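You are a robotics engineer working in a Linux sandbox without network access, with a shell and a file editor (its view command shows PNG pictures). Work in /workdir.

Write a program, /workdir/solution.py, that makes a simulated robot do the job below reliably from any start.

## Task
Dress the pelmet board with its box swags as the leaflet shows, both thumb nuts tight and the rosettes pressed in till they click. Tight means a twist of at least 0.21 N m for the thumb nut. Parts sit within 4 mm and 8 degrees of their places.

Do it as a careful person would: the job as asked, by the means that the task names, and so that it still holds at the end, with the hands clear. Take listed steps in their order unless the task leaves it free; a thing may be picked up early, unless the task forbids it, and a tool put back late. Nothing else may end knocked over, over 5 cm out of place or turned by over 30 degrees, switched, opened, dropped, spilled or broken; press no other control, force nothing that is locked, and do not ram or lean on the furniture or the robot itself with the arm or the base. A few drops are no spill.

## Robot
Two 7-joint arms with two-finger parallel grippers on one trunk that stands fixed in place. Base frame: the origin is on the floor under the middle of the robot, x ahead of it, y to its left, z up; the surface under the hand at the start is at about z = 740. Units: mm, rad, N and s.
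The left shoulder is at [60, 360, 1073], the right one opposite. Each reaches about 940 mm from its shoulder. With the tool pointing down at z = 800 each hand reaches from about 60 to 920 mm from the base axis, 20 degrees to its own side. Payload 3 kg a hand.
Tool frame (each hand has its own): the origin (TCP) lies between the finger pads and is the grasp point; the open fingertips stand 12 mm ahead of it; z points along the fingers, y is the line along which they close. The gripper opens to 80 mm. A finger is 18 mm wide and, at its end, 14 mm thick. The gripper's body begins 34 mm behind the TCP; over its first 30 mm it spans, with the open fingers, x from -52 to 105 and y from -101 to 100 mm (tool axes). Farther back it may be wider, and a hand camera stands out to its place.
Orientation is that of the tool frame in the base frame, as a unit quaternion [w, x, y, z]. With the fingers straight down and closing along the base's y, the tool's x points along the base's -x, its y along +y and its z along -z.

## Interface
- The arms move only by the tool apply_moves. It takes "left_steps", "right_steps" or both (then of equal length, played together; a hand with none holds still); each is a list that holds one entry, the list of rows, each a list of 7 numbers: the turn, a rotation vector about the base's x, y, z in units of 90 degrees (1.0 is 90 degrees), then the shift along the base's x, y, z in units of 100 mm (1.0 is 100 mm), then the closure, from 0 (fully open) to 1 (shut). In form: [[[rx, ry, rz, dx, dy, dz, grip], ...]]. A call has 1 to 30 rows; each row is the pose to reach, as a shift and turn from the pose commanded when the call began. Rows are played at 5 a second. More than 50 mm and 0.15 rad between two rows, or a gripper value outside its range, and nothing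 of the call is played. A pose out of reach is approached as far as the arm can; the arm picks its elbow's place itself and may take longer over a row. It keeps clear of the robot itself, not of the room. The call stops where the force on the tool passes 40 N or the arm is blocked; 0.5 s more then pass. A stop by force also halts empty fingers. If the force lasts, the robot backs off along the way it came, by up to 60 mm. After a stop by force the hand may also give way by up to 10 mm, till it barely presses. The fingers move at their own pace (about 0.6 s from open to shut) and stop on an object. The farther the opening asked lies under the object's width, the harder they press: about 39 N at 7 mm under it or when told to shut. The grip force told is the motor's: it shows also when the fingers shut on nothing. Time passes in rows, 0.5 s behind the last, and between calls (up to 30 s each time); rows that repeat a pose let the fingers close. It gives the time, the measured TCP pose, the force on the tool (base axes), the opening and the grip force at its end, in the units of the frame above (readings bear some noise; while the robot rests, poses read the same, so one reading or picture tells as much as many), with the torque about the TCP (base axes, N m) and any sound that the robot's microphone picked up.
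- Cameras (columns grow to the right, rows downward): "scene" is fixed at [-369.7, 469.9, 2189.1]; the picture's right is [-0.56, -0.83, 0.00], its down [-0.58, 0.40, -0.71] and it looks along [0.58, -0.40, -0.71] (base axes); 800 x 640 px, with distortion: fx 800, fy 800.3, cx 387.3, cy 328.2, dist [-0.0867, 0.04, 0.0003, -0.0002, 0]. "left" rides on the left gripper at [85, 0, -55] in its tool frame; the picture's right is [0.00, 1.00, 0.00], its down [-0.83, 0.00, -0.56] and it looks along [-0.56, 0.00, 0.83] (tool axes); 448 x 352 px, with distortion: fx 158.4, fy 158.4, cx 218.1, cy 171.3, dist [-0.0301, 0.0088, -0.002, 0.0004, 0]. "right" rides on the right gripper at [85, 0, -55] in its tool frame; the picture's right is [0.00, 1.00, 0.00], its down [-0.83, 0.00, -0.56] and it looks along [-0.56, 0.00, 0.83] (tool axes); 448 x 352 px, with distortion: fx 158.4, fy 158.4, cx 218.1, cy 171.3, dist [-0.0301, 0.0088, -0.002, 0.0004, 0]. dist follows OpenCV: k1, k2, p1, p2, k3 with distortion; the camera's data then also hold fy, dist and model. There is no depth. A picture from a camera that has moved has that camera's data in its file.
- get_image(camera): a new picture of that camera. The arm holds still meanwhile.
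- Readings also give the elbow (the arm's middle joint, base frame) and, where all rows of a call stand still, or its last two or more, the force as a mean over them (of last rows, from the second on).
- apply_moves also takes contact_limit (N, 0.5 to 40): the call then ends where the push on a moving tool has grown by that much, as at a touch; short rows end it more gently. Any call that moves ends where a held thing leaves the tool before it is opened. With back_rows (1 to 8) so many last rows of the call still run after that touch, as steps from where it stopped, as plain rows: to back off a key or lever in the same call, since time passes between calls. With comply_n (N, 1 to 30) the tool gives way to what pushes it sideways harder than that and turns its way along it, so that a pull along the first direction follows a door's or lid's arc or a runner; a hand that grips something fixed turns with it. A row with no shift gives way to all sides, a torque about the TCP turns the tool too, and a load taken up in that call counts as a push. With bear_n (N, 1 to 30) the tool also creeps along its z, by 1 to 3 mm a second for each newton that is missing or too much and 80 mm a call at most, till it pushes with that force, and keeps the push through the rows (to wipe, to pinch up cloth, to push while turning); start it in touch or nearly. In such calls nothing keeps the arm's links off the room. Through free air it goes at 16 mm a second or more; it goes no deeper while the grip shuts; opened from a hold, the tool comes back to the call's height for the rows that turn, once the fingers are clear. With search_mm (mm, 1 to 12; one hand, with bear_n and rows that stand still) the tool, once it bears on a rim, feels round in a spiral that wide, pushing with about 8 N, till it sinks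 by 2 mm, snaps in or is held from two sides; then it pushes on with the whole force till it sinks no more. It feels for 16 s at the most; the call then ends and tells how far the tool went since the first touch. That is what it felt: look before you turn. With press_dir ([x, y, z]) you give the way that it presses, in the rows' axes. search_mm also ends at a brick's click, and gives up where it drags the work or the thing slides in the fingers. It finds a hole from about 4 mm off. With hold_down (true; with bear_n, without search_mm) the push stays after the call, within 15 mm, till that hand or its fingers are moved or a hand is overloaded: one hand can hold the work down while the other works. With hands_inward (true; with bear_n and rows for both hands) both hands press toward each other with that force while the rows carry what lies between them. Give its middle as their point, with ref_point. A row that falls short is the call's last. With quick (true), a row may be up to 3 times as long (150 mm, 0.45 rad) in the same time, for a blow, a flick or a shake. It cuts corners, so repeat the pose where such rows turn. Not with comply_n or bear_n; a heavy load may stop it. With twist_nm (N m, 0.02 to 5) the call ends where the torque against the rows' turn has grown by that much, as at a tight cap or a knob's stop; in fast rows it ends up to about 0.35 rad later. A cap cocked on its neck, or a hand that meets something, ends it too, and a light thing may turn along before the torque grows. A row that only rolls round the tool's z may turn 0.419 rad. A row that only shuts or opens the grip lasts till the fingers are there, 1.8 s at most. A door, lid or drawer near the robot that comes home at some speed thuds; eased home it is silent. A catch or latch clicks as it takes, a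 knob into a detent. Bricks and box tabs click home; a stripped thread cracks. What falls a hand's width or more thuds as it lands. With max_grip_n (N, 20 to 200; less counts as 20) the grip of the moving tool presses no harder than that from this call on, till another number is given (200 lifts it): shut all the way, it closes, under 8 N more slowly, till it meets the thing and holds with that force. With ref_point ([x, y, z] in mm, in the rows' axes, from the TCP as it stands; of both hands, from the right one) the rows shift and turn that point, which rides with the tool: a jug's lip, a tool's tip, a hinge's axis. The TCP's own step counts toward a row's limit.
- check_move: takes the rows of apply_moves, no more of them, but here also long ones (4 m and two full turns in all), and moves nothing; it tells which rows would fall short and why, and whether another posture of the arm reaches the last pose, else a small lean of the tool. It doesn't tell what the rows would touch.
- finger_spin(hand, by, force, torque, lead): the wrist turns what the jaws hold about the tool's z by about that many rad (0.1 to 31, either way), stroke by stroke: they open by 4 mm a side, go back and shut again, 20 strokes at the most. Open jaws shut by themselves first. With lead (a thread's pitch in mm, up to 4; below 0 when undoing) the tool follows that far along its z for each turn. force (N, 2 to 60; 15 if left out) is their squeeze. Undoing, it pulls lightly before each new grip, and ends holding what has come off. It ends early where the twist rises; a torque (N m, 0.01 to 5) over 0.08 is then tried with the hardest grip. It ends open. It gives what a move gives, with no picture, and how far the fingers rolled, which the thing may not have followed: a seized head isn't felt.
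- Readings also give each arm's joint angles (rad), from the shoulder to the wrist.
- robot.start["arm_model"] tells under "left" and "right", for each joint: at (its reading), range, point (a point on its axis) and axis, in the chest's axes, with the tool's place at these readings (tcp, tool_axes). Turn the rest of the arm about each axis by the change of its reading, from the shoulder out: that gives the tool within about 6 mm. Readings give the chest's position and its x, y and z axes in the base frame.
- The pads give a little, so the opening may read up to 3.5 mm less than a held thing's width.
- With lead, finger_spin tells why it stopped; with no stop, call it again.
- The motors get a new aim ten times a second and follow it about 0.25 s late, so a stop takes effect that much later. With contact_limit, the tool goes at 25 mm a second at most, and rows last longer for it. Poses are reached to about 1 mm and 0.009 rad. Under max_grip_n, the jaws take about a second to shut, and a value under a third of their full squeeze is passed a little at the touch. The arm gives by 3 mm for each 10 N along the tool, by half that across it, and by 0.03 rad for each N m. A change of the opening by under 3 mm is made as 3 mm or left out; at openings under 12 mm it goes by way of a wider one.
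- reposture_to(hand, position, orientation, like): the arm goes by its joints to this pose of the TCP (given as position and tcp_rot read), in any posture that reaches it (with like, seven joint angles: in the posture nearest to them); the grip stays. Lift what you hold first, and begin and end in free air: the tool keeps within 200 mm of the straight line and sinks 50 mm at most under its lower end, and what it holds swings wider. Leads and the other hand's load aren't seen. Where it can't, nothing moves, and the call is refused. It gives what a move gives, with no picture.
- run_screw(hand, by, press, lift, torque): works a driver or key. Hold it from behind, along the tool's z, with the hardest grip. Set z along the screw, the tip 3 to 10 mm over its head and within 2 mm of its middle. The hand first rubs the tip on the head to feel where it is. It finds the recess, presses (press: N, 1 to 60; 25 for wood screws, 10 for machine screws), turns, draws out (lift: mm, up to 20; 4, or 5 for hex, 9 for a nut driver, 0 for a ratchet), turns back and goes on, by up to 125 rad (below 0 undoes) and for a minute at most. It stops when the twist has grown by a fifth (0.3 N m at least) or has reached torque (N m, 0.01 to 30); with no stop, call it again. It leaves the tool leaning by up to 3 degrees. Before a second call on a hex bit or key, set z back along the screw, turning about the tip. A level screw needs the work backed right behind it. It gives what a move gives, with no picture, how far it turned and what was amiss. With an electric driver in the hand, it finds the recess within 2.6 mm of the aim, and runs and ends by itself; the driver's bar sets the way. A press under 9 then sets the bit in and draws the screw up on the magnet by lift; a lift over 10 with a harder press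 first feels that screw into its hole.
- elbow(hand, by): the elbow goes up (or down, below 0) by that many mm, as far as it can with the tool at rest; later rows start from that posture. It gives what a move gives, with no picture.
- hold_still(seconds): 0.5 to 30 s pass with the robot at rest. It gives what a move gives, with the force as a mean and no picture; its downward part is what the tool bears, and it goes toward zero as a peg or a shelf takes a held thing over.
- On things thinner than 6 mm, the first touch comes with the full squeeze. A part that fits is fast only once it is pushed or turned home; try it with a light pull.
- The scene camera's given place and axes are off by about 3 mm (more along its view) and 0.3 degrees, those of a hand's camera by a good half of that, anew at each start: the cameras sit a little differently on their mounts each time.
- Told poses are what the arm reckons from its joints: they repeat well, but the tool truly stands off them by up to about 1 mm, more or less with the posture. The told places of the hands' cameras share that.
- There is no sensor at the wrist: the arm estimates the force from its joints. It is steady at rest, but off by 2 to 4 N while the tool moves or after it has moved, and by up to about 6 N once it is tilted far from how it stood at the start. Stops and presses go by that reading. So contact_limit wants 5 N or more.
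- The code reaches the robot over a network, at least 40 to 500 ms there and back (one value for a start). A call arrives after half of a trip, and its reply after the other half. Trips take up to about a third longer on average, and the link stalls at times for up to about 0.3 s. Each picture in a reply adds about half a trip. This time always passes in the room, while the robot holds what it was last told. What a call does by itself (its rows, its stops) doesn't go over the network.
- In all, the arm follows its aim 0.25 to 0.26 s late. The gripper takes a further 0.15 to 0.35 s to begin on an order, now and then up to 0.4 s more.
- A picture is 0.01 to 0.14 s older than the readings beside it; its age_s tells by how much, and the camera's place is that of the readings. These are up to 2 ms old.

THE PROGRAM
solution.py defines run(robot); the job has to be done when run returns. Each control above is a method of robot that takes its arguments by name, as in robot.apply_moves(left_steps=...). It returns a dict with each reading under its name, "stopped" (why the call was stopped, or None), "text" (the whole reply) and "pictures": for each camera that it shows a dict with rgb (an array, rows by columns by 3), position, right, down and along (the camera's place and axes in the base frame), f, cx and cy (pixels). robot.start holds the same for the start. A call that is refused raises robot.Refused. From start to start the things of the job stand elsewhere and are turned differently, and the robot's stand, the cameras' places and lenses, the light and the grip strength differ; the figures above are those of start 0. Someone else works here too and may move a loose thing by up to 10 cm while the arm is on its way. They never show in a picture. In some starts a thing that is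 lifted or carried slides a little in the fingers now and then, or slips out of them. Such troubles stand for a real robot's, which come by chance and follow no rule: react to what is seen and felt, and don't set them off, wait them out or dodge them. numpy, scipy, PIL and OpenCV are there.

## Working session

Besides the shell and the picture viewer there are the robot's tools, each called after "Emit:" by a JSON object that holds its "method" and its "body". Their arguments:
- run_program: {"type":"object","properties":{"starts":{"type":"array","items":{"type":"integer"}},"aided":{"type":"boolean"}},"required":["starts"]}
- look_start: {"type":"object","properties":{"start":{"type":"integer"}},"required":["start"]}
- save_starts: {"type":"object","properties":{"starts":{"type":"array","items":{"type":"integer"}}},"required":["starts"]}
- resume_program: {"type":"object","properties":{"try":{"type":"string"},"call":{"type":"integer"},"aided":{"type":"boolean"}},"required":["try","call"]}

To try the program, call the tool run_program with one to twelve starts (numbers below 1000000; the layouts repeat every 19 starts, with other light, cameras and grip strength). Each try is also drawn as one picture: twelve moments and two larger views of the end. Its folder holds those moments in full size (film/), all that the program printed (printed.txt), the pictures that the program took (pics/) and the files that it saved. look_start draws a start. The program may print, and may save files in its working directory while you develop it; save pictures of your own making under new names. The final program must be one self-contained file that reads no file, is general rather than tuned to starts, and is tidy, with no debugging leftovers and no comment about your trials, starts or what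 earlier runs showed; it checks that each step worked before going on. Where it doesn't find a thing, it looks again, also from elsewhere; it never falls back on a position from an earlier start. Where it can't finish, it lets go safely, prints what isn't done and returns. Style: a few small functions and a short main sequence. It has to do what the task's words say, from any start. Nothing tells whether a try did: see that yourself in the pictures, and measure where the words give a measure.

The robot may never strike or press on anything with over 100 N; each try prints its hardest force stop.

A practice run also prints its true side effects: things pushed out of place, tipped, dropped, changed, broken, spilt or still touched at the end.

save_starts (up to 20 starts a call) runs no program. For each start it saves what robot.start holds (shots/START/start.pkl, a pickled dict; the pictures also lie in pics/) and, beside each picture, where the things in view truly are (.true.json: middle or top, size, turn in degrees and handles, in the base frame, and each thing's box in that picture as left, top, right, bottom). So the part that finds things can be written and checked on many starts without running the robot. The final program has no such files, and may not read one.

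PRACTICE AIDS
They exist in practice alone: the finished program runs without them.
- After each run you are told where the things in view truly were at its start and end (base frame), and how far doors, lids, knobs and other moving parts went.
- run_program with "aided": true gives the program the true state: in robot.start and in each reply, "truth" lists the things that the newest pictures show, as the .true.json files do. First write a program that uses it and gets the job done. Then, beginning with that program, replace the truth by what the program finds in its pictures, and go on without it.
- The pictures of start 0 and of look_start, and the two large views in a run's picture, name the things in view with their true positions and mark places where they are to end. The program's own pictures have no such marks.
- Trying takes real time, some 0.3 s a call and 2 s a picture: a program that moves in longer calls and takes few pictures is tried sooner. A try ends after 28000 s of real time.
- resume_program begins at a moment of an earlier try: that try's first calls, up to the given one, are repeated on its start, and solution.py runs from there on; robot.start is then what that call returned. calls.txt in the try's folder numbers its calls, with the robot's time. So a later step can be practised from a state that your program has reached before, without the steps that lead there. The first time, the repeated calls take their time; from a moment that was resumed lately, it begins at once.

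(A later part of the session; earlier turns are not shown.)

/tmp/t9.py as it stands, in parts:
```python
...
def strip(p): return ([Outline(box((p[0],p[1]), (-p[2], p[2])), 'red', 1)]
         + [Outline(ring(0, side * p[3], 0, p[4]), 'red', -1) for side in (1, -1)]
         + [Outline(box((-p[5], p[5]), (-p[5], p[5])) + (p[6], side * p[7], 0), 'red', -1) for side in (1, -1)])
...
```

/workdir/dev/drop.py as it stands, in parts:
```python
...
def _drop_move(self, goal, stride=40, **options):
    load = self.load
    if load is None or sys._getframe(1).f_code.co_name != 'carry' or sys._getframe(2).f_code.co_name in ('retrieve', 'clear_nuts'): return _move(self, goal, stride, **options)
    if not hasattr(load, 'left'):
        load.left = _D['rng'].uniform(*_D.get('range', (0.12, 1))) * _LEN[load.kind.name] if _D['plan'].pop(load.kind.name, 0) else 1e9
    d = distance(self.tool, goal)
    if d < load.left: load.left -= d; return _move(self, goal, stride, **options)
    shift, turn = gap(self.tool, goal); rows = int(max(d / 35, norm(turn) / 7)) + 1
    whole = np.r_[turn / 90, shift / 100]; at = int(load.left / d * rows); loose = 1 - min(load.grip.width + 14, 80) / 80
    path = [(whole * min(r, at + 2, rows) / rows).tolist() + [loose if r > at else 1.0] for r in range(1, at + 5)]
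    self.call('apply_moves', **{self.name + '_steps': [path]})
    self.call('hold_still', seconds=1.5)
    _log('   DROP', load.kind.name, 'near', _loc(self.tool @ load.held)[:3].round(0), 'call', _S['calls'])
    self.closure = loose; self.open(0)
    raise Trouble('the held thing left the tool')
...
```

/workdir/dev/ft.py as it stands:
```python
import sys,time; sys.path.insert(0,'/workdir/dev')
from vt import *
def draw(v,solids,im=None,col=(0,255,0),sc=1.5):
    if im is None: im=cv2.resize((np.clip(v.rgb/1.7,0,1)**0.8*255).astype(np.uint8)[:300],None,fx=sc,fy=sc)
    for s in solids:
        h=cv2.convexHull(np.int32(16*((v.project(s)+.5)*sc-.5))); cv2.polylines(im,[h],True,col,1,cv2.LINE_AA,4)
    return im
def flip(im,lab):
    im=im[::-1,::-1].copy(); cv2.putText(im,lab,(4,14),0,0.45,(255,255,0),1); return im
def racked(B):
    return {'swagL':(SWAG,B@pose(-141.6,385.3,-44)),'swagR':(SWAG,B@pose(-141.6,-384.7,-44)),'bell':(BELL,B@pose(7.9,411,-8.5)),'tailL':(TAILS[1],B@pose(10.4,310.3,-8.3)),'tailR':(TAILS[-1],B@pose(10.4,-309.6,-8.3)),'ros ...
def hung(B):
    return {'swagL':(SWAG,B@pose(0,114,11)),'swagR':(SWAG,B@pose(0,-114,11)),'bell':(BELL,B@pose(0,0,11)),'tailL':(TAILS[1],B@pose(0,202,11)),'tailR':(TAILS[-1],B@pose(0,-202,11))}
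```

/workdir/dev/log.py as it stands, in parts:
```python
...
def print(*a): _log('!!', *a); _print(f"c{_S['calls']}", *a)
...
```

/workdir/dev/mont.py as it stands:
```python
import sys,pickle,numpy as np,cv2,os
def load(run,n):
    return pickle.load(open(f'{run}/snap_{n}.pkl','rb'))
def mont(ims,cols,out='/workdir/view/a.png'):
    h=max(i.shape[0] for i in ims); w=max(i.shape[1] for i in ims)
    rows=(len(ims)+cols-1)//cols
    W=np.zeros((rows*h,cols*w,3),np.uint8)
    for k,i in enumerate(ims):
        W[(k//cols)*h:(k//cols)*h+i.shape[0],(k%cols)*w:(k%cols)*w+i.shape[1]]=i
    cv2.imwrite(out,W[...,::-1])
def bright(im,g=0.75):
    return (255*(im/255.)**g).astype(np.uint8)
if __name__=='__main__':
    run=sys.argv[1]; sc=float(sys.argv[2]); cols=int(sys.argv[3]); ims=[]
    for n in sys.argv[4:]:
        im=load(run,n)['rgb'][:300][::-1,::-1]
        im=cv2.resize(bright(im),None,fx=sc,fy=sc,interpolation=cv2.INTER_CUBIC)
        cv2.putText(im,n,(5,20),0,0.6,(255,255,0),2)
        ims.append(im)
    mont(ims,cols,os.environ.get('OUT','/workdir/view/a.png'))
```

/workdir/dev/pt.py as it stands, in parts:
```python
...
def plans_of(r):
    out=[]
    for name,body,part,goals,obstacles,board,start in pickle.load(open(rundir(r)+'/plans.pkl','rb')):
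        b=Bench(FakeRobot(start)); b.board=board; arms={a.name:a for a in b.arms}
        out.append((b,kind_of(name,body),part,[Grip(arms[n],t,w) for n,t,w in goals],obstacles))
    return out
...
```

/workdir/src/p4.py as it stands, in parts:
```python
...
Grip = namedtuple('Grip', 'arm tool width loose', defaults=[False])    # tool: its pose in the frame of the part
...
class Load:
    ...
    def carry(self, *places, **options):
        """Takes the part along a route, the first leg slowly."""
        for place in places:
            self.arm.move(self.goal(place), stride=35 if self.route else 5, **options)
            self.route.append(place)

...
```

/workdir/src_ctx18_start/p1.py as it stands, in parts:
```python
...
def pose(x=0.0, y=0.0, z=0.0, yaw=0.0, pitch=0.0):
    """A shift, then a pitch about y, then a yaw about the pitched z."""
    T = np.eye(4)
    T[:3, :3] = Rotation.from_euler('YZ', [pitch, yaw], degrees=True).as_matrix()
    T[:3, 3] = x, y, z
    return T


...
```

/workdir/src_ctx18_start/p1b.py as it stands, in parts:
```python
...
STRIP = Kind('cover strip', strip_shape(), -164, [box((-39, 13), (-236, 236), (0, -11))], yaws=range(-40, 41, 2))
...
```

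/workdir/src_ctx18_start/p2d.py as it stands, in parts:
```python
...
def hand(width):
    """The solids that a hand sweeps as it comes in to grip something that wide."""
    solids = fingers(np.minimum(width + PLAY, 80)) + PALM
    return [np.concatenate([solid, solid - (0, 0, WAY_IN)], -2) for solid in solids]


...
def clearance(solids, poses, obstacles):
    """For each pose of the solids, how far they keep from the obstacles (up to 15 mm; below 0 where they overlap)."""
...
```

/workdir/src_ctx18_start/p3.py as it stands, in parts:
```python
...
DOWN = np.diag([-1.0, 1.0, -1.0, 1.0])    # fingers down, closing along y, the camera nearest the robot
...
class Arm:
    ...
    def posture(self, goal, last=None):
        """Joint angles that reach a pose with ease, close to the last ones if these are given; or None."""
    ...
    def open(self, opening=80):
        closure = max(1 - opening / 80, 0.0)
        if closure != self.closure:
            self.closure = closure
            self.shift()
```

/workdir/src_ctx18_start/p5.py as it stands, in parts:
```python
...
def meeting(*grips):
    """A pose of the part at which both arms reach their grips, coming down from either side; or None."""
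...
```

View /workdir/view/a.png

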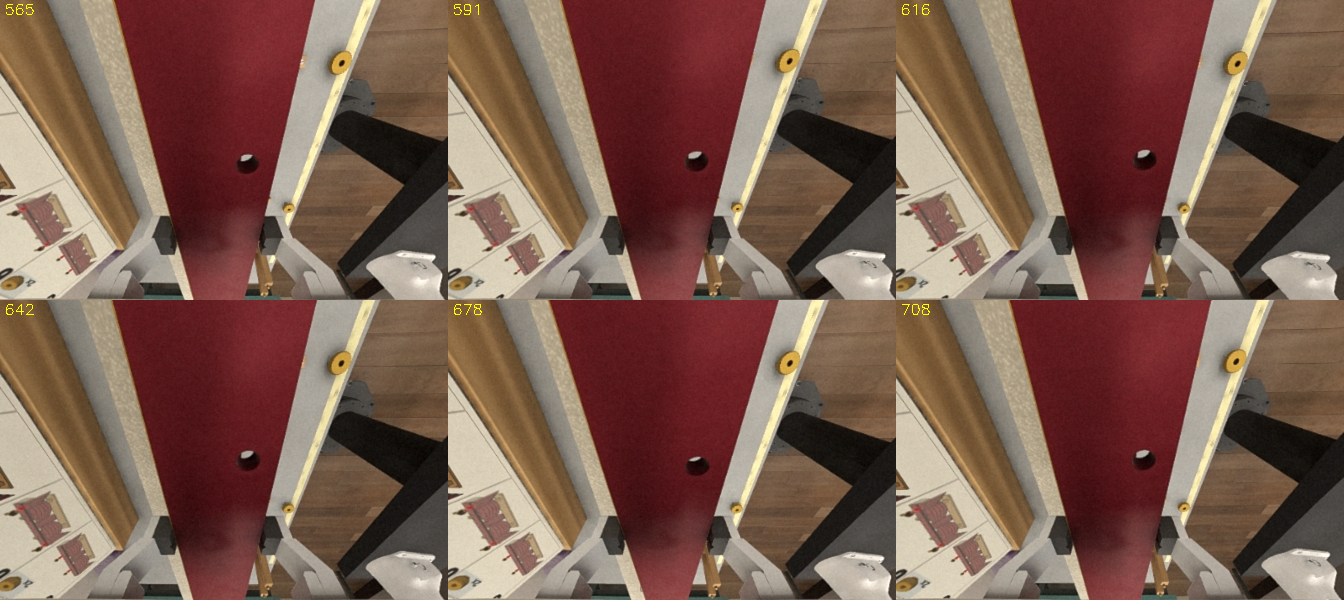

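```bash
cd /workdir; python3 - <<'EOF'
import cv2,numpy as np
ims=[]
for n in (493,496,507,516,520,522,525,539,542):
    im=cv2.imread(f'/workdir/runs/086_start286/pics/{n}_right.png')[:300].copy(); cv2.putText(im,str(n),(4,14),0,0.5,(0,255,255),1); ims.append(im)
cv2.imwrite('/workdir/view/a.png',np.vstack([np.hstack(ims[:3]),np.hstack(ims[3:6]),np.hstack(ims[6:])]))
EOF
```

```text
(no output)
```

View /workdir/view/a.png

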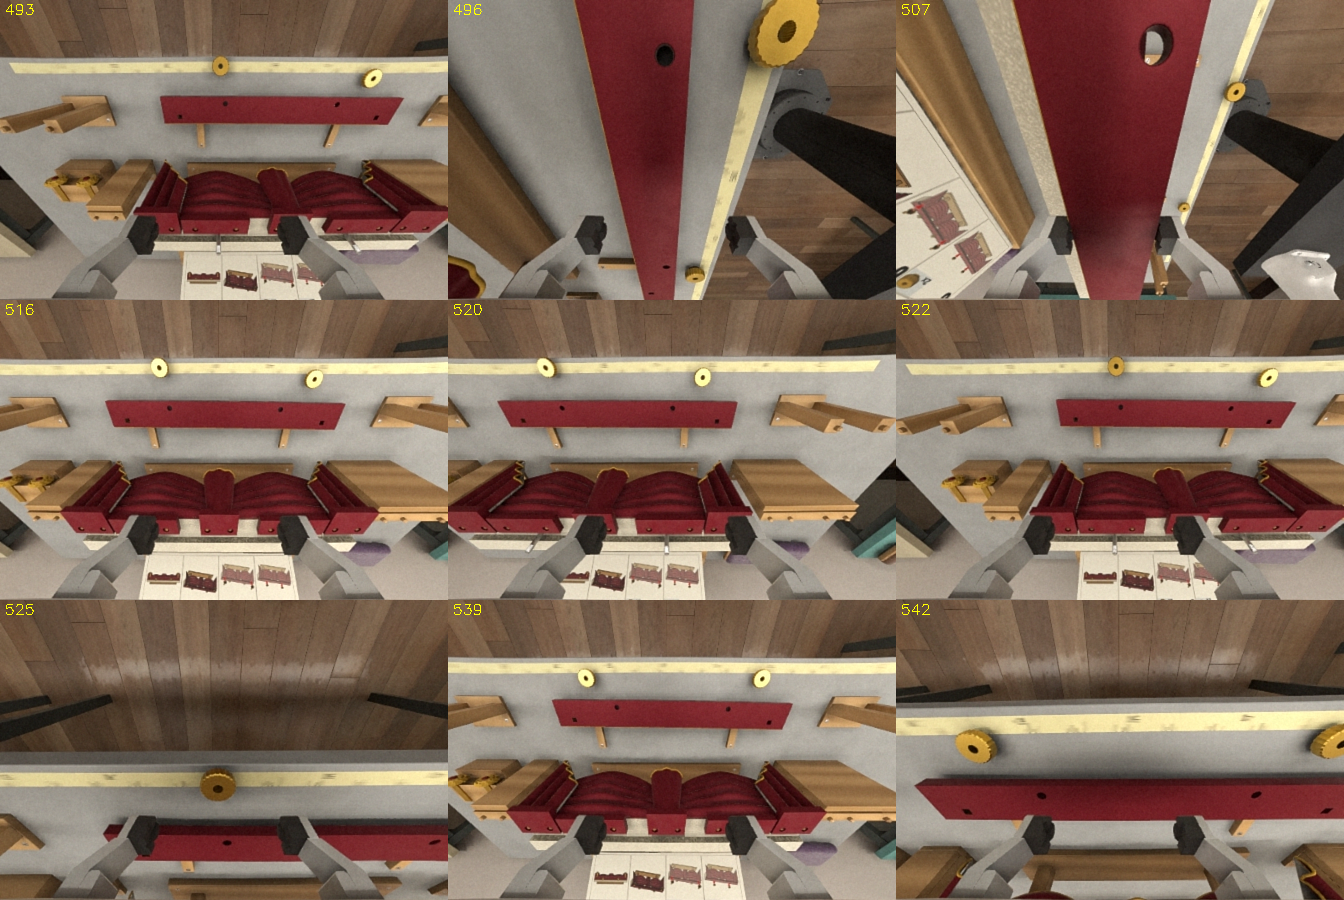

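```bash
cd /workdir; cat dev/drop.py dev/x29.py dev/x31.py dev/x32.py; ls runs/086_start286/pics/*.png | xargs -n1 basename | sort -n | tail -58 | head -20 | tr '\n' ' '; sed -n '405,450p' runs/086_start286/calls.txt | tr '\n' ';' | sed 's/apply_moves/m/g'
```

```text
# ================= drop injector (experiments only) =================
import zlib
_D = {'plan': {}, 'rng': None}
_LEN = {'swag': 380, 'bell': 530, 'tail': 250, 'cover strip': 370, 'thumb nut': 520, 'rosette': 480}
_move = Arm.move
def _drop_move(self, goal, stride=40, **options):
    load = self.load
    if load is None or sys._getframe(1).f_code.co_name != 'carry' or sys._getframe(2).f_code.co_name in ('retrieve', 'clear_nuts'): return _move(self, goal, stride, **options)
    if not hasattr(load, 'left'):
        load.left = _D['rng'].uniform(*_D.get('range', (0.12, 1))) * _LEN[load.kind.name] if _D['plan'].pop(load.kind.name, 0) else 1e9
    d = distance(self.tool, goal)
    if d < load.left: load.left -= d; return _move(self, goal, stride, **options)
    shift, turn = gap(self.tool, goal); rows = int(max(d / 35, norm(turn) / 7)) + 1
    whole = np.r_[turn / 90, shift / 100]; at = int(load.left / d * rows); loose = 1 - min(load.grip.width + 14, 80) / 80
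    path = [(whole * min(r, at + 2, rows) / rows).tolist() + [loose if r > at else 1.0] for r in range(1, at + 5)]
    self.call('apply_moves', **{self.name + '_steps': [path]})
    self.call('hold_still', seconds=1.5)
    _log('   DROP', load.kind.name, 'near', _loc(self.tool @ load.held)[:3].round(0), 'call', _S['calls'])
    self.closure = loose; self.open(0)
    raise Trouble('the held thing left the tool')
Arm.move = _drop_move
def _seed(robot): _D['rng'] = np.random.default_rng(zlib.crc32(np.asarray(robot.start['pictures']['right']['position']).tobytes()))
def _run(robot, steps, names):
    _seed(robot); bench = Bench(robot)
    for number in steps:
        _, step, *a = STEPS[number]
        name = a[0].name if step is hang else {lay_strip: 'cover strip', set_nut: 'thumb nut', set_rosette: 'rosette'}.get(step)
        _D['plan'] = {name: 1} if name in names else {}; _D['kind'] = None
        if step in (tighten, press_rosette) and _D.get('failed') == number - 1: continue
        try: attempt(step, bench, *a)
        except (Trouble, Enough) as t:
            _print('GAVE UP', number, t); _D['kind'] = None; _D['failed'] = number
            if number < 8: break
    else: _print('ALL DONE')
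_retrieve = retrieve
class Enough(Exception): pass
def retrieve(bench, kind, *a):
    _D['n'] = _D.get('n', 0) + 1 if _D.get('kind') is kind else 1
    _D['kind'] = kind
    if _D['n'] > 2: raise Enough('enough')
    return _retrieve(bench, kind, *a)

# ================= repeated drops of one part (experiments only) =================
def _again(bench, number, drops, seed, span=(0.05, 0.92)):
    _, step, *a = STEPS[number]; rng = _D['rng'] = np.random.default_rng(seed); st = {'left': drops, 'route': None}
    put_on = Load.put_on
    def patched(load, *b, **k):
        if st['route'] is None: st['route'] = [T for T in load.route if bench.local(T)[2] > -175][load.kind.name != 'tail':]
        else:
            view = load.arm.look(); before = load.held
            try: load.measure(view)
            except Trouble as t: _log('!! MEASURE', t); raise
            _log('   HELD', _true(load.kind, load.arm.tool @ load.held), 'est', carry(inv(bench.board) @ load.arm.tool @ load.held, middle(load.kind))[0].round(0))
        if st['left'] == 0: return put_on(load, *b, **k)
        st['left'] -= 1; route = st['route']; legs = np.array([distance(p, q) for p, q in zip(route, route[1:])])
        at = rng.uniform(*span) * legs.sum(); first = np.searchsorted(legs.cumsum(), at)
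        load.left = 1e9; load.carry(*route[first:][::-1]); load.left = at - legs[:first].sum(); load.carry(*route[first + 1:])
    Load.put_on = patched
    find = Bench.find
    def only_one(self, kind, lookouts, count=1):
        if kind is ROSETTE and st['route'] is not None: raise Lost('dropped')
        return find(self, kind, lookouts, count)
    Bench.find = only_one
    try:
        fails = 0
        while fails < 3:
            try: _D['n'] = 0; step(bench, *a); _print('PLACED after', drops - st['left'], 'drops'); return True
            except Trouble as t:
                fails = 0 if 'left the tool' in str(t) else fails + 1 + ('out of reach' in str(t)) * 0.6 - ('drawn out' in str(t)) * 0.4
                print(t)
                for arm in bench.arms:
                    if arm.load:
                        with suppress(Trouble): arm.load.put_back(bench.board)
        _print('LOST after', drops - st['left'], 'drops')
    finally: Load.put_on = put_on; Bench.find = find

def _drops(robot, firsts, last, per=2, most=5):
    global print
    _seed(robot); rng = _D['rng']; first = rng.choice(firsts); bench = Bench(robot); print = lambda *a: _log('!!', *a)
    for number, (_, step, *a) in enumerate(STEPS[:last + 1]):
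        if number < first or step in (tighten, press_rosette): attempt(step, bench, *a); continue
        _log('== AGAIN', STEPS[number][0]); _print(STEPS[number][0], end=': ')
        most -= per
        if not _again(bench, number, per, rng.integers(1000)) or most <= 0: break


def run(robot): _drops(robot, (12,), 14, 3, 5)
415_right.png 417_right.png 419_right.png 421_right.png 423_right.png 426_right.png 440_right.png 442_right.png 444_right.png 446_right.png 449_right.png 451_right.png 465_right.png 467_right.png 469_right.png 471_right.png 476_left.png 489_right.png 491_right.png 493_right.png 405 947.2 s m;406 948.4 s m;407 949.5 s m;408 953.7 s m;409 955.2 s m;410 956.7 s m;411 958.3 s m;412 960.6 s m;413 964.4 s m;414 964.6 s get_image;415 966.2 s m;416 966.5 s get_image;417 968.3 s m;418 968.5 s get_image;419 971.0 s m;420 971.2 s get_image;421 974.5 s m;422 979.5 s m;423 989.7 s m;424 989.9 s get_image;425 991.6 s m;426 994.5 s m;427 996.0 s m;428 997.9 s m;429 1000.0 s m;430 1001.2 s m;431 1006.2 s m;432 1007.7 s m;433 1009.3 s m;434 1011.6 s m;435 1015.5 s m;436 1019.0 s m;437 1019.3 s get_image;438 1021.1 s m;439 1021.3 s get_image;440 1023.7 s m;441 1023.9 s get_image;442 1027.7 s m;443 1037.8 s m;444 1038.0 s get_image;445 1039.6 s m;446 1042.4 s m;447 1043.9 s m;448 1045.9 s m;449 1047.2 s m;450 1048.3 s m;
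```

```bash
cd /workdir; python3 - <<'EOF'
import cv2,numpy as np
ims=[]
for n in (423,426,440,449,451,465,471,476,489):
    import glob
    im=cv2.imread(glob.glob(f'/workdir/runs/086_start286/pics/{n}_*.png')[0])[:300].copy(); cv2.putText(im,str(n),(4,14),0,0.5,(0,255,255),1); ims.append(im)
cv2.imwrite('/workdir/view/a.png',np.vstack([np.hstack(ims[:3]),np.hstack(ims[3:6]),np.hstack(ims[6:])]))
EOF
sed -n '345,404p' runs/086_start286/calls.txt | tr '\n' ';' | sed 's/apply_moves/m/g'; ls runs/086_start286/pics/*.png | xargs -n1 basename | sort -n | tail -72 | head -15 | tr '\n' ' '
```

```text
345 827.4 s m;346 827.6 s get_image;347 829.3 s m;348 829.5 s get_image;349 831.5 s m;350 831.7 s get_image;351 834.1 s m;352 834.3 s get_image;353 838.1 s m;354 848.2 s m;355 848.5 s get_image;356 850.2 s m;357 852.9 s m;358 855.0 s m;359 856.9 s m;360 858.0 s m;361 859.5 s m;362 861.2 s m;363 862.8 s m;364 864.3 s m;365 867.8 s m;366 868.0 s get_image;367 869.7 s m;368 869.9 s get_image;369 871.8 s m;370 872.0 s get_image;371 874.5 s m;372 874.7 s get_image;373 876.8 s m;374 877.0 s get_image;375 880.9 s m;376 891.1 s m;377 891.3 s get_image;378 893.0 s m;379 896.1 s m;380 898.2 s m;381 899.9 s m;382 901.2 s m;383 902.4 s m;384 905.2 s m;385 907.0 s m;386 908.6 s m;387 909.9 s m;388 912.2 s m;389 915.7 s m;390 915.9 s get_image;391 917.6 s m;392 917.8 s get_image;393 919.6 s m;394 919.9 s get_image;395 922.4 s m;396 922.6 s get_image;397 926.4 s m;398 936.6 s m;399 936.9 s get_image;400 938.2 s m;401 938.4 s get_image;402 940.2 s m;403 943.3 s m;404 945.5 s m;348_right.png 355_right.png 364_right.png 367_right.png 371_right.png 373_right.png 375_right.png 377_right.png 381_right.png 394_right.png 396_right.png 398_right.png 400_right.png 404_right.png 415_right.png 
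```

View /workdir/view/a.png

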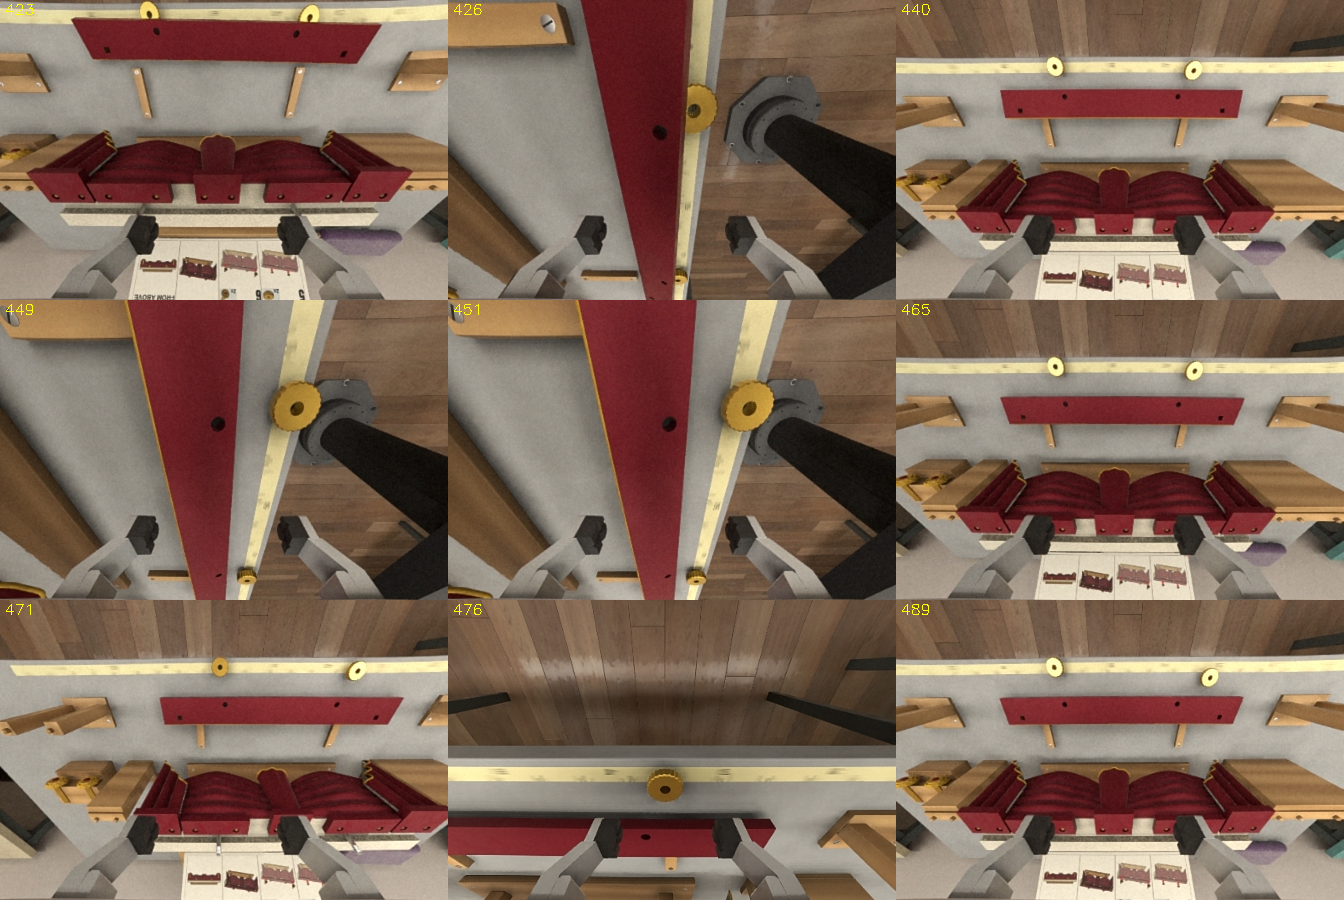

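```bash
cd /workdir; python3 - <<'EOF'
import cv2,numpy as np
ims=[]
for n in (367,371,377,381,394,400,404,415,421):
    import glob
    im=cv2.imread(glob.glob(f'/workdir/runs/086_start286/pics/{n}_*.png')[0])[:300].copy(); cv2.putText(im,str(n),(4,14),0,0.5,(0,255,255),1); ims.append(im)
cv2.imwrite('/workdir/view/a.png',np.vstack([np.hstack(ims[:3]),np.hstack(ims[3:6]),np.hstack(ims[6:])]))
EOF
```

```text
(no output)
```

View /workdir/view/a.png

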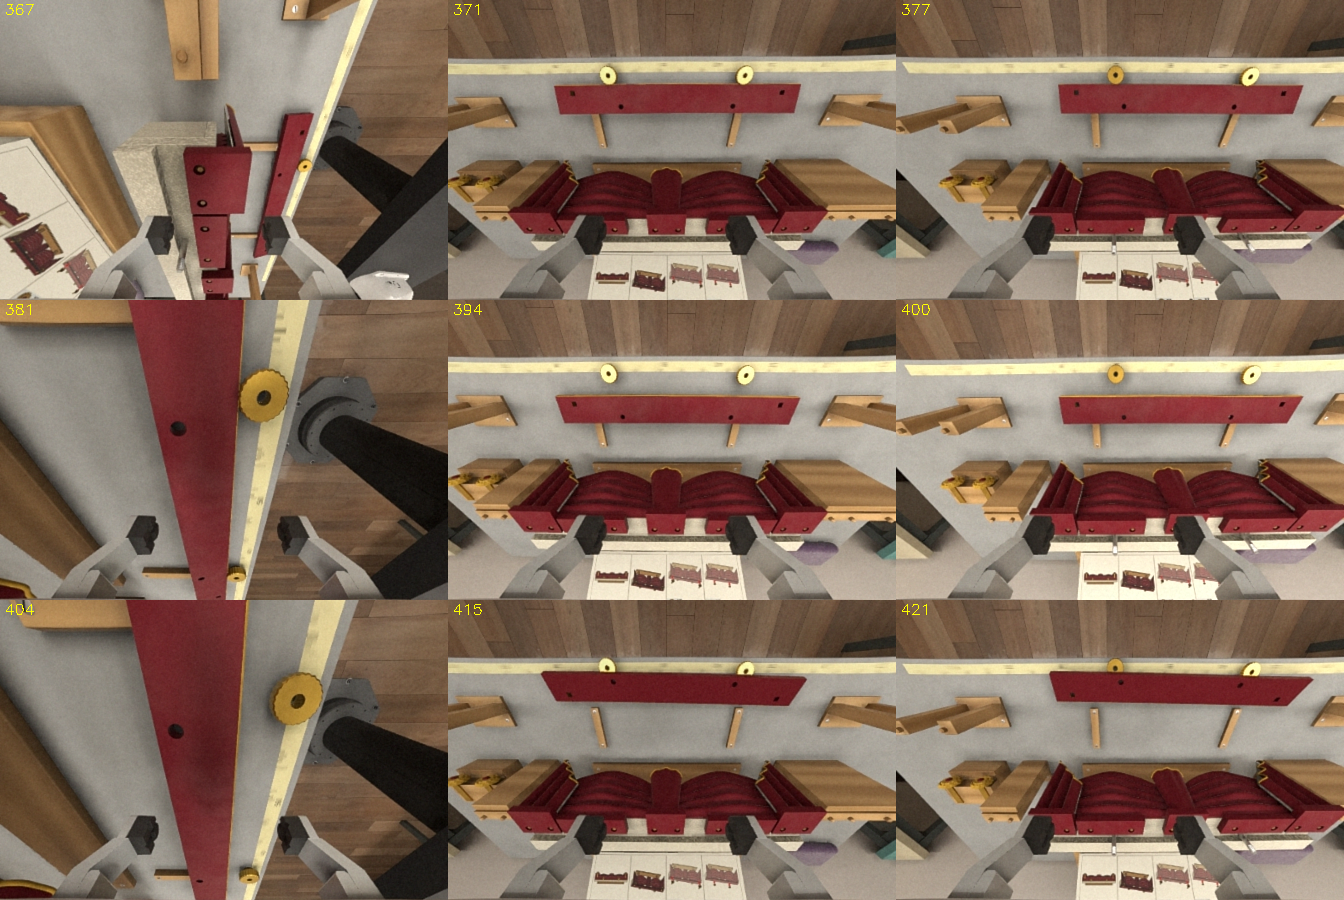

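```bash
cd /workdir; python3 - <<'EOF'
import glob,re,collections
c=collections.Counter(); n=0
for f in sorted(glob.glob('runs/0*_start*/log.txt')):
    r=f.split('/')[1][:3]
    if r not in ('043','057','058','070','073','080','081','082'): continue
    n+=1; step=None
    for l in open(f):
        if l.startswith('=='): step=l.split()[1]+(l.split("'")[1] if "'" in l else '')
        if l.startswith('!!') and 'left the tool' in l:
            c[step]+=1
            if 'strip' in step: print(f,step,l.strip())
print(n,c)
EOF
cat dev/t41.py | head -40; cat dev/vt.py | head -60
```

```text
runs/070_start231/log.txt free_strip !! stopped in row 6 (right hand): the held thing left the tool; 5 more tries
runs/070_start233/log.txt lay_strip !! stopped in row 6 (right hand): the held thing left the tool; 5 more tries
runs/070_start234/log.txt free_strip !! stopped in row 3 (right hand): the held thing left the tool; 5 more tries
runs/080_start253/log.txt lay_strip !! stopped in row 5 (right hand): the held thing left the tool; 7 more tries
87 Counter({'set_nut': 23, 'hangswag': 9, 'hangbell': 8, 'hangtail': 8, 'set_rosette': 7, 'free_strip': 2, 'lay_strip': 2})
import os; os.environ['OMP_NUM_THREADS']=os.environ['OPENBLAS_NUM_THREADS']='1'
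from pt import *
REAL=[('063_start0',2),('063_start1',3),('063_start3',0),('064_start15',0),('064_start2',3),('064_start8',2),('066_start15',3),('070_start231',0),('072_start15',1),('072_start4',3),('072_start6',8),('073_start236',0)]
def case(r,i):
    b,kind,part,goals,obs=plans_of(r)[i]
    return b,kind,part,goals,obs
if __name__=='__main__':
  for k,(r,i) in list(enumerate(REAL))[int(sys.argv[1])::2]:
    b,kind,part,goals,obs=case(r,i); L=inv(b.board)@part; t=time.time()
    try: chain,route=plan(b,kind,part,goals,obs); res=f"{[g.arm.name[0]+'L'*g.loose for g in chain]} out {(b.local(route[1])-b.local(part)).round()} n{len(route)}"
    except Trouble: res='none'
    t=time.time()-t; lg=loose_grips(kind,part,obs)
    reach=sum(any(a.reaches(part@T) for a in b.arms) for T,w in lg[:10])
    print(k,r[:3],r[9:],kind.name,carry(L,middle(kind))[0].round(),res,f'{t:.0f}s','loose',len(lg),'reach',reach,[((L@T)[:3,3].round().tolist(),(L@T)[:3,2].round(1).tolist(),round(w)) for T,w in lg[:1]],'in obs %.0f'%clearance(kind.body,part[None],obs[1:])[0],flush=True)
import sys,pickle,glob,numpy as np,cv2
np.set_printoptions(suppress=True,precision=2,linewidth=170)
sys.path.insert(0,'/workdir/dev')
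from mont import mont,load,bright
src=''.join(open(f'/workdir/src/{n}.py').read() for n in ('p1','p1b','p2','p2b','p2c','p2d') if glob.glob(f'/workdir/src/{n}.py'))
exec(src)
def tcp(state,h):
    T=pose(*state[h+'_position']); q=state[h+'_tcp_rot']; T[:3,:3]=Rotation.from_quat([*q[1:],q[0]]).as_matrix(); return T
def six(T): return np.r_[T[:3,3],Rotation.from_matrix(T[:3,:3]).as_rotvec(degrees=True)]
def overlay(view,items,sc=3,crop=True,pad=25,lab='',chan=None,size=None):
    im=(np.clip(view.rgb/1.7,0,1)**0.8*255).astype(np.uint8)
    if chan is not None:
        c=view.rgb@np.array(COLOURS[chan]); im=np.repeat(np.clip(128+c*200,0,255).astype(np.uint8)[...,None],3,2)
    pts=[]
    for shape,T in items:
        for o in shape:
            p,n,off,c=edges(view,o,T,2.5); px=view.project(carry(T,p)); pts.append(np.c_[px,(c>0.03)&(abs(off)<1)])
    pts=np.vstack(pts) if pts else np.zeros((0,3))
    x0,y0,x1,y1=0,0,448,300
    if crop and len(pts):
        x0,y0=np.maximum(pts[:,:2].min(0)-pad,0).astype(int); x1,y1=np.minimum(pts[:,:2].max(0)+pad,(448,300)).astype(int)
    if size: sc=min(size[0]/(x1-x0),size[1]/(y1-y0))
    im=cv2.resize(im[y0:y1,x0:x1],None,fx=sc,fy=sc,interpolation=cv2.INTER_CUBIC)
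    for u,v,ok in pts:
        cv2.circle(im,(int(round(((u-x0+.5)*sc-.5)*16)),int(round(((v-y0+.5)*sc-.5)*16))),18,(0,255,0) if ok else (0,160,255),-1,cv2.LINE_AA,4)
    im=im[::-1,::-1].copy(); cv2.putText(im,lab,(4,14),0,0.45,(255,255,0),1)
    return im
def start(n): return pickle.load(open(f'/workdir/shots/{n}/start.pkl','rb'))

def rundir(r):
    g=glob.glob(f'/workdir/runs/{r}') or glob.glob(f'/workdir/runs/{r}_*'); return g[0]
def vload(r,n):
    d=pickle.load(open(f'{rundir(r)}/v{n:03d}.pkl','rb')); v=View(d['pic'],-d['tool'][:3,:3]@d['err'],[carry(d['tool'],f) for f in fingers(d['opening'])]); v.tool=d['tool']; v.d=d; v.n=n; return v
def fits_of(r): return [(n,who,[Outline(*o) for o in sh],g,sl,p) for n,who,sh,g,sl,p in pickle.load(open(f'{rundir(r)}/fits.pkl','rb'))]
def grid(ims,cols,name):
    h=max(i.shape[0] for i in ims); w=max(i.shape[1] for i in ims); rows=(len(ims)+cols-1)//cols
    out=np.zeros((rows*h,cols*w,3),np.uint8)
    for k,i in enumerate(ims): out[k//cols*h:k//cols*h+i.shape[0],k%cols*w:k%cols*w+i.shape[1]]=i
    cv2.imwrite(f'/workdir/view/{name}.png',out[...,::-1])
def show(r,ns,name='a',cols=2,size=(700,480),crop=True,chan=None,first=True):
    F=fits_of(r); ims=[]
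    for n in ns:
        v=vload(r,n); items=[];seen=set()
        for m,who,sh,g,sl,p in F:
            if m==n and not (first and who in seen): items.append((sh,p)); seen.add(who)
        ims.append(overlay(v,items,crop=crop and bool(items),lab=f'{r} v{n}',size=size,chan=chan))
    grid(ims,cols,name)
def raw(r,n,sc=1.7,box=None):
    v=vload(r,n); im=(np.clip(v.rgb/1.7,0,1)**0.8*255).astype(np.uint8)[:290][::-1,::-1]
    if box: im=im[box[1]:box[3],box[0]:box[2]]
    im=cv2.resize(im,None,fx=sc,fy=sc,interpolation=cv2.INTER_CUBIC).copy(); cv2.putText(im,f'{r} v{n}',(4,14),0,0.45,(255,255,0),1); return im
```

```bash
cd /workdir; cat dev/pt.py; cat > dev/t70.py <<'EOF'
import os; os.environ['OMP_NUM_THREADS']=os.environ['OPENBLAS_NUM_THREADS']='1'
from pt import *
b=plans_of('073_start236')[0][0]
R,L=b.arms
ROLLED=pose(-26,0,-11.2,pitch=180)
for ysr,yaw in ((-60,90),(-60,-90)):
  pick=Grip(R,inv(ROLLED)@pose(-13,ysr,3.4,yaw=yaw)@DOWN,52)
  goal=Grip(R,pose(-13,-60,3.4,yaw=90)@DOWN,52)
  for edge in (1,-1):
    for roll in (0,180):
      for y in (70,):
        tool=pose(-13+10*edge,y,-5.6,pitch=-90*edge)@pose(yaw=90+roll)
        g=Grip(L,tool,11.2)
        room=[clearance(hand(11.2),tool[None],[carry(o.tool,s) for s in hand(52)])[0] for o in (pick,goal)]
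        ms=[meeting(o,g) for o in (pick,goal)]
        print('pickyaw',yaw,'edge',edge,'roll',roll,'z',tool[:3,2].round(),'x',tool[:3,0].round(),'room',np.round(room),[None if m is None else (m[:3,1].round(1).tolist(),carry(m,STRIP.body[0])[:,2].min().round()) for m in ms])
        for m,o in zip(ms,(pick,goal)):
            if m is not None: print('      R',np.array(R.posture(m@o.tool)),'L',np.array(L.posture(m@g.tool)))
print(R.model['range'])
EOF
cd dev; python3 t70.py
```

```text
import sys,time,os; sys.path.insert(0,'/workdir/dev')
from ft import *
exec(''.join(open(f'/workdir/src/{n}.py').read() for n in ('p3','p4','p5','p6')))
class FakeRobot:
    def __init__(s,start): s.start=start
def kind_of(name,body):
    for k in (SWAG,BELL,TAILS[1],TAILS[-1],STRIP,NUT,ROSETTE):
        if k.name==name and k.body[0].shape==body[0].shape and np.allclose(k.body[0],body[0],atol=8): return k
def plans_of(r):
    out=[]
    for name,body,part,goals,obstacles,board,start in pickle.load(open(rundir(r)+'/plans.pkl','rb')):
        b=Bench(FakeRobot(start)); b.board=board; arms={a.name:a for a in b.arms}
        out.append((b,kind_of(name,body),part,[Grip(arms[n],t,w) for n,t,w in goals],obstacles))
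    return out
def wire(solids,board,cols,name='a',span=(-260,120,-250,250),sc=1.6):
    ims=[]
    x0,x1,y0,y1=span
    for proj,size in ((lambda p:np.c_[y1-p[:,1],x1-p[:,0]],(y1-y0,x1-x0)),(lambda p:np.c_[p[:,0]-x0,180-p[:,2]],(x1-x0,380))):
        im=np.full((int(size[1]*sc),int(size[0]*sc),3),255,np.uint8)
        for ss,c in zip(solids,cols):
            for s in ss:
                h=cv2.convexHull(np.int32(16*sc*proj(carry(inv(board),s)))); cv2.polylines(im,[h],True,c,1,cv2.LINE_AA,4)
        ims.append(im)
    return ims
pickyaw 90 edge 1 roll 0 z [-1.  0.  0.] x [0. 1. 0.] room [15. 15.] [([0.9, 0.0, 0.3], np.float64(1075.0)), ([-0.9, 0.0, -0.3], np.float64(1078.0))]
      R [ 0.35 -0.13  0.21  2.19  1.02  0.62 -0.31] L [ 0.14  0.17  0.32  1.74  0.79  0.76 -3.31]
      R [ 0.2   0.17  0.25  1.74  0.81  0.77 -3.32] L [ 0.27 -0.13  0.29  2.19  1.03  0.62 -0.31]
pickyaw 90 edge 1 roll 180 z [-1.  0.  0.] x [-0. -1. -0.] room [15. 15.] [([0.9, 0.0, 0.3], np.float64(1079.0)), ([-0.9, 0.0, -0.4], np.float64(1075.0))]
      R [ 0.35 -0.13  0.2   2.18  1.    0.63 -0.28] L [ 0.14  0.18  0.32  1.73  0.79  0.78 -0.15]
      R [ 0.2   0.16  0.25  1.75  0.82  0.75 -3.33] L [ 0.65 -0.13 -0.08  2.2   0.99  0.57 -3.45]
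pickyaw 90 edge -1 roll 0 z [1. 0. 0.] x [ 0.  1. -0.] room [15. 15.] [([-0.9, -0.0, -0.3], np.float64(1078.0)), ([0.9, 0.0, 0.3], np.float64(1075.0))]
      R [ 0.2   0.17  0.25  1.74  0.81  0.77 -3.32] L [ 0.27 -0.13  0.29  2.19  1.03  0.62 -0.31]
      R [ 0.35 -0.13  0.21  2.19  1.02  0.62 -0.31] L [ 0.14  0.17  0.32  1.74  0.79  0.76 -3.31]
pickyaw 90 edge -1 roll 180 z [1. 0. 0.] x [-0. -1.  0.] room [15. 15.] [([-0.9, 0.0, -0.4], np.float64(1074.0)), ([0.9, 0.0, 0.3], np.float64(1079.0))]
      R [ 0.2   0.16  0.25  1.75  0.82  0.75 -3.33] L [ 0.65 -0.13 -0.08  2.2   0.99  0.57 -3.45]
      R [ 0.35 -0.13  0.2   2.18  1.    0.63 -0.28] L [ 0.14  0.18  0.32  1.73  0.79  0.78 -0.15]
pickyaw -90 edge 1 roll 0 z [-1.  0.  0.] x [0. 1. 0.] room [15. 15.] [([0.9, -0.0, 0.4], np.float64(1071.0)), ([-0.9, 0.0, -0.3], np.float64(1078.0))]
      R [ 0.67 -0.13 -0.1   2.2   0.98  0.56 -3.45] L [ 0.14  0.17  0.32  1.75  0.8   0.75 -3.33]
      R [ 0.2   0.17  0.25  1.74  0.81  0.77 -3.32] L [ 0.27 -0.13  0.29  2.19  1.03  0.62 -0.31]
pickyaw -90 edge 1 roll 180 z [-1.  0.  0.] x [-0. -1. -0.] room [15. 15.] [([0.9, -0.0, 0.3], np.float64(1075.0)), ([-0.9, 0.0, -0.4], np.float64(1075.0))]
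      R [ 0.39 -0.13  0.17  2.19  1.01  0.61 -3.45] L [ 0.14  0.17  0.32  1.74  0.8   0.76 -0.17]
      R [ 0.2   0.16  0.25  1.75  0.82  0.75 -3.33] L [ 0.65 -0.13 -0.08  2.2   0.99  0.57 -3.45]
pickyaw -90 edge -1 roll 0 z [1. 0. 0.] x [ 0.  1. -0.] room [15. 15.] [([-0.9, 0.0, -0.3], np.float64(1082.0)), ([0.9, 0.0, 0.3], np.float64(1075.0))]
      R [ 0.2   0.18  0.26  1.73  0.8   0.79 -0.16] L [ 0.26 -0.13  0.28  2.18  1.02  0.64 -0.29]
      R [ 0.35 -0.13  0.21  2.19  1.02  0.62 -0.31] L [ 0.14  0.17  0.32  1.74  0.79  0.76 -3.31]
pickyaw -90 edge -1 roll 180 z [1. 0. 0.] x [-0. -1.  0.] room [15. 15.] [([-0.9, -0.0, -0.3], np.float64(1078.0)), ([0.9, 0.0, 0.3], np.float64(1079.0))]
      R [ 0.2   0.17  0.25  1.73  0.81  0.77 -0.17] L [ 0.34 -0.13  0.21  2.19  1.02  0.62 -3.45]
      R [ 0.35 -0.13  0.2   2.18  1.    0.63 -0.28] L [ 0.14  0.18  0.32  1.73  0.79  0.78 -0.15]
[[-2.86234, 2.86234], [-1.72788, 1.72788], [-2.86234, 2.86234], [0.10472, 3.03687], [-2.86234, 2.86234], [-0.57596, 3.12414], [-3.64774, 2.07694]]
```

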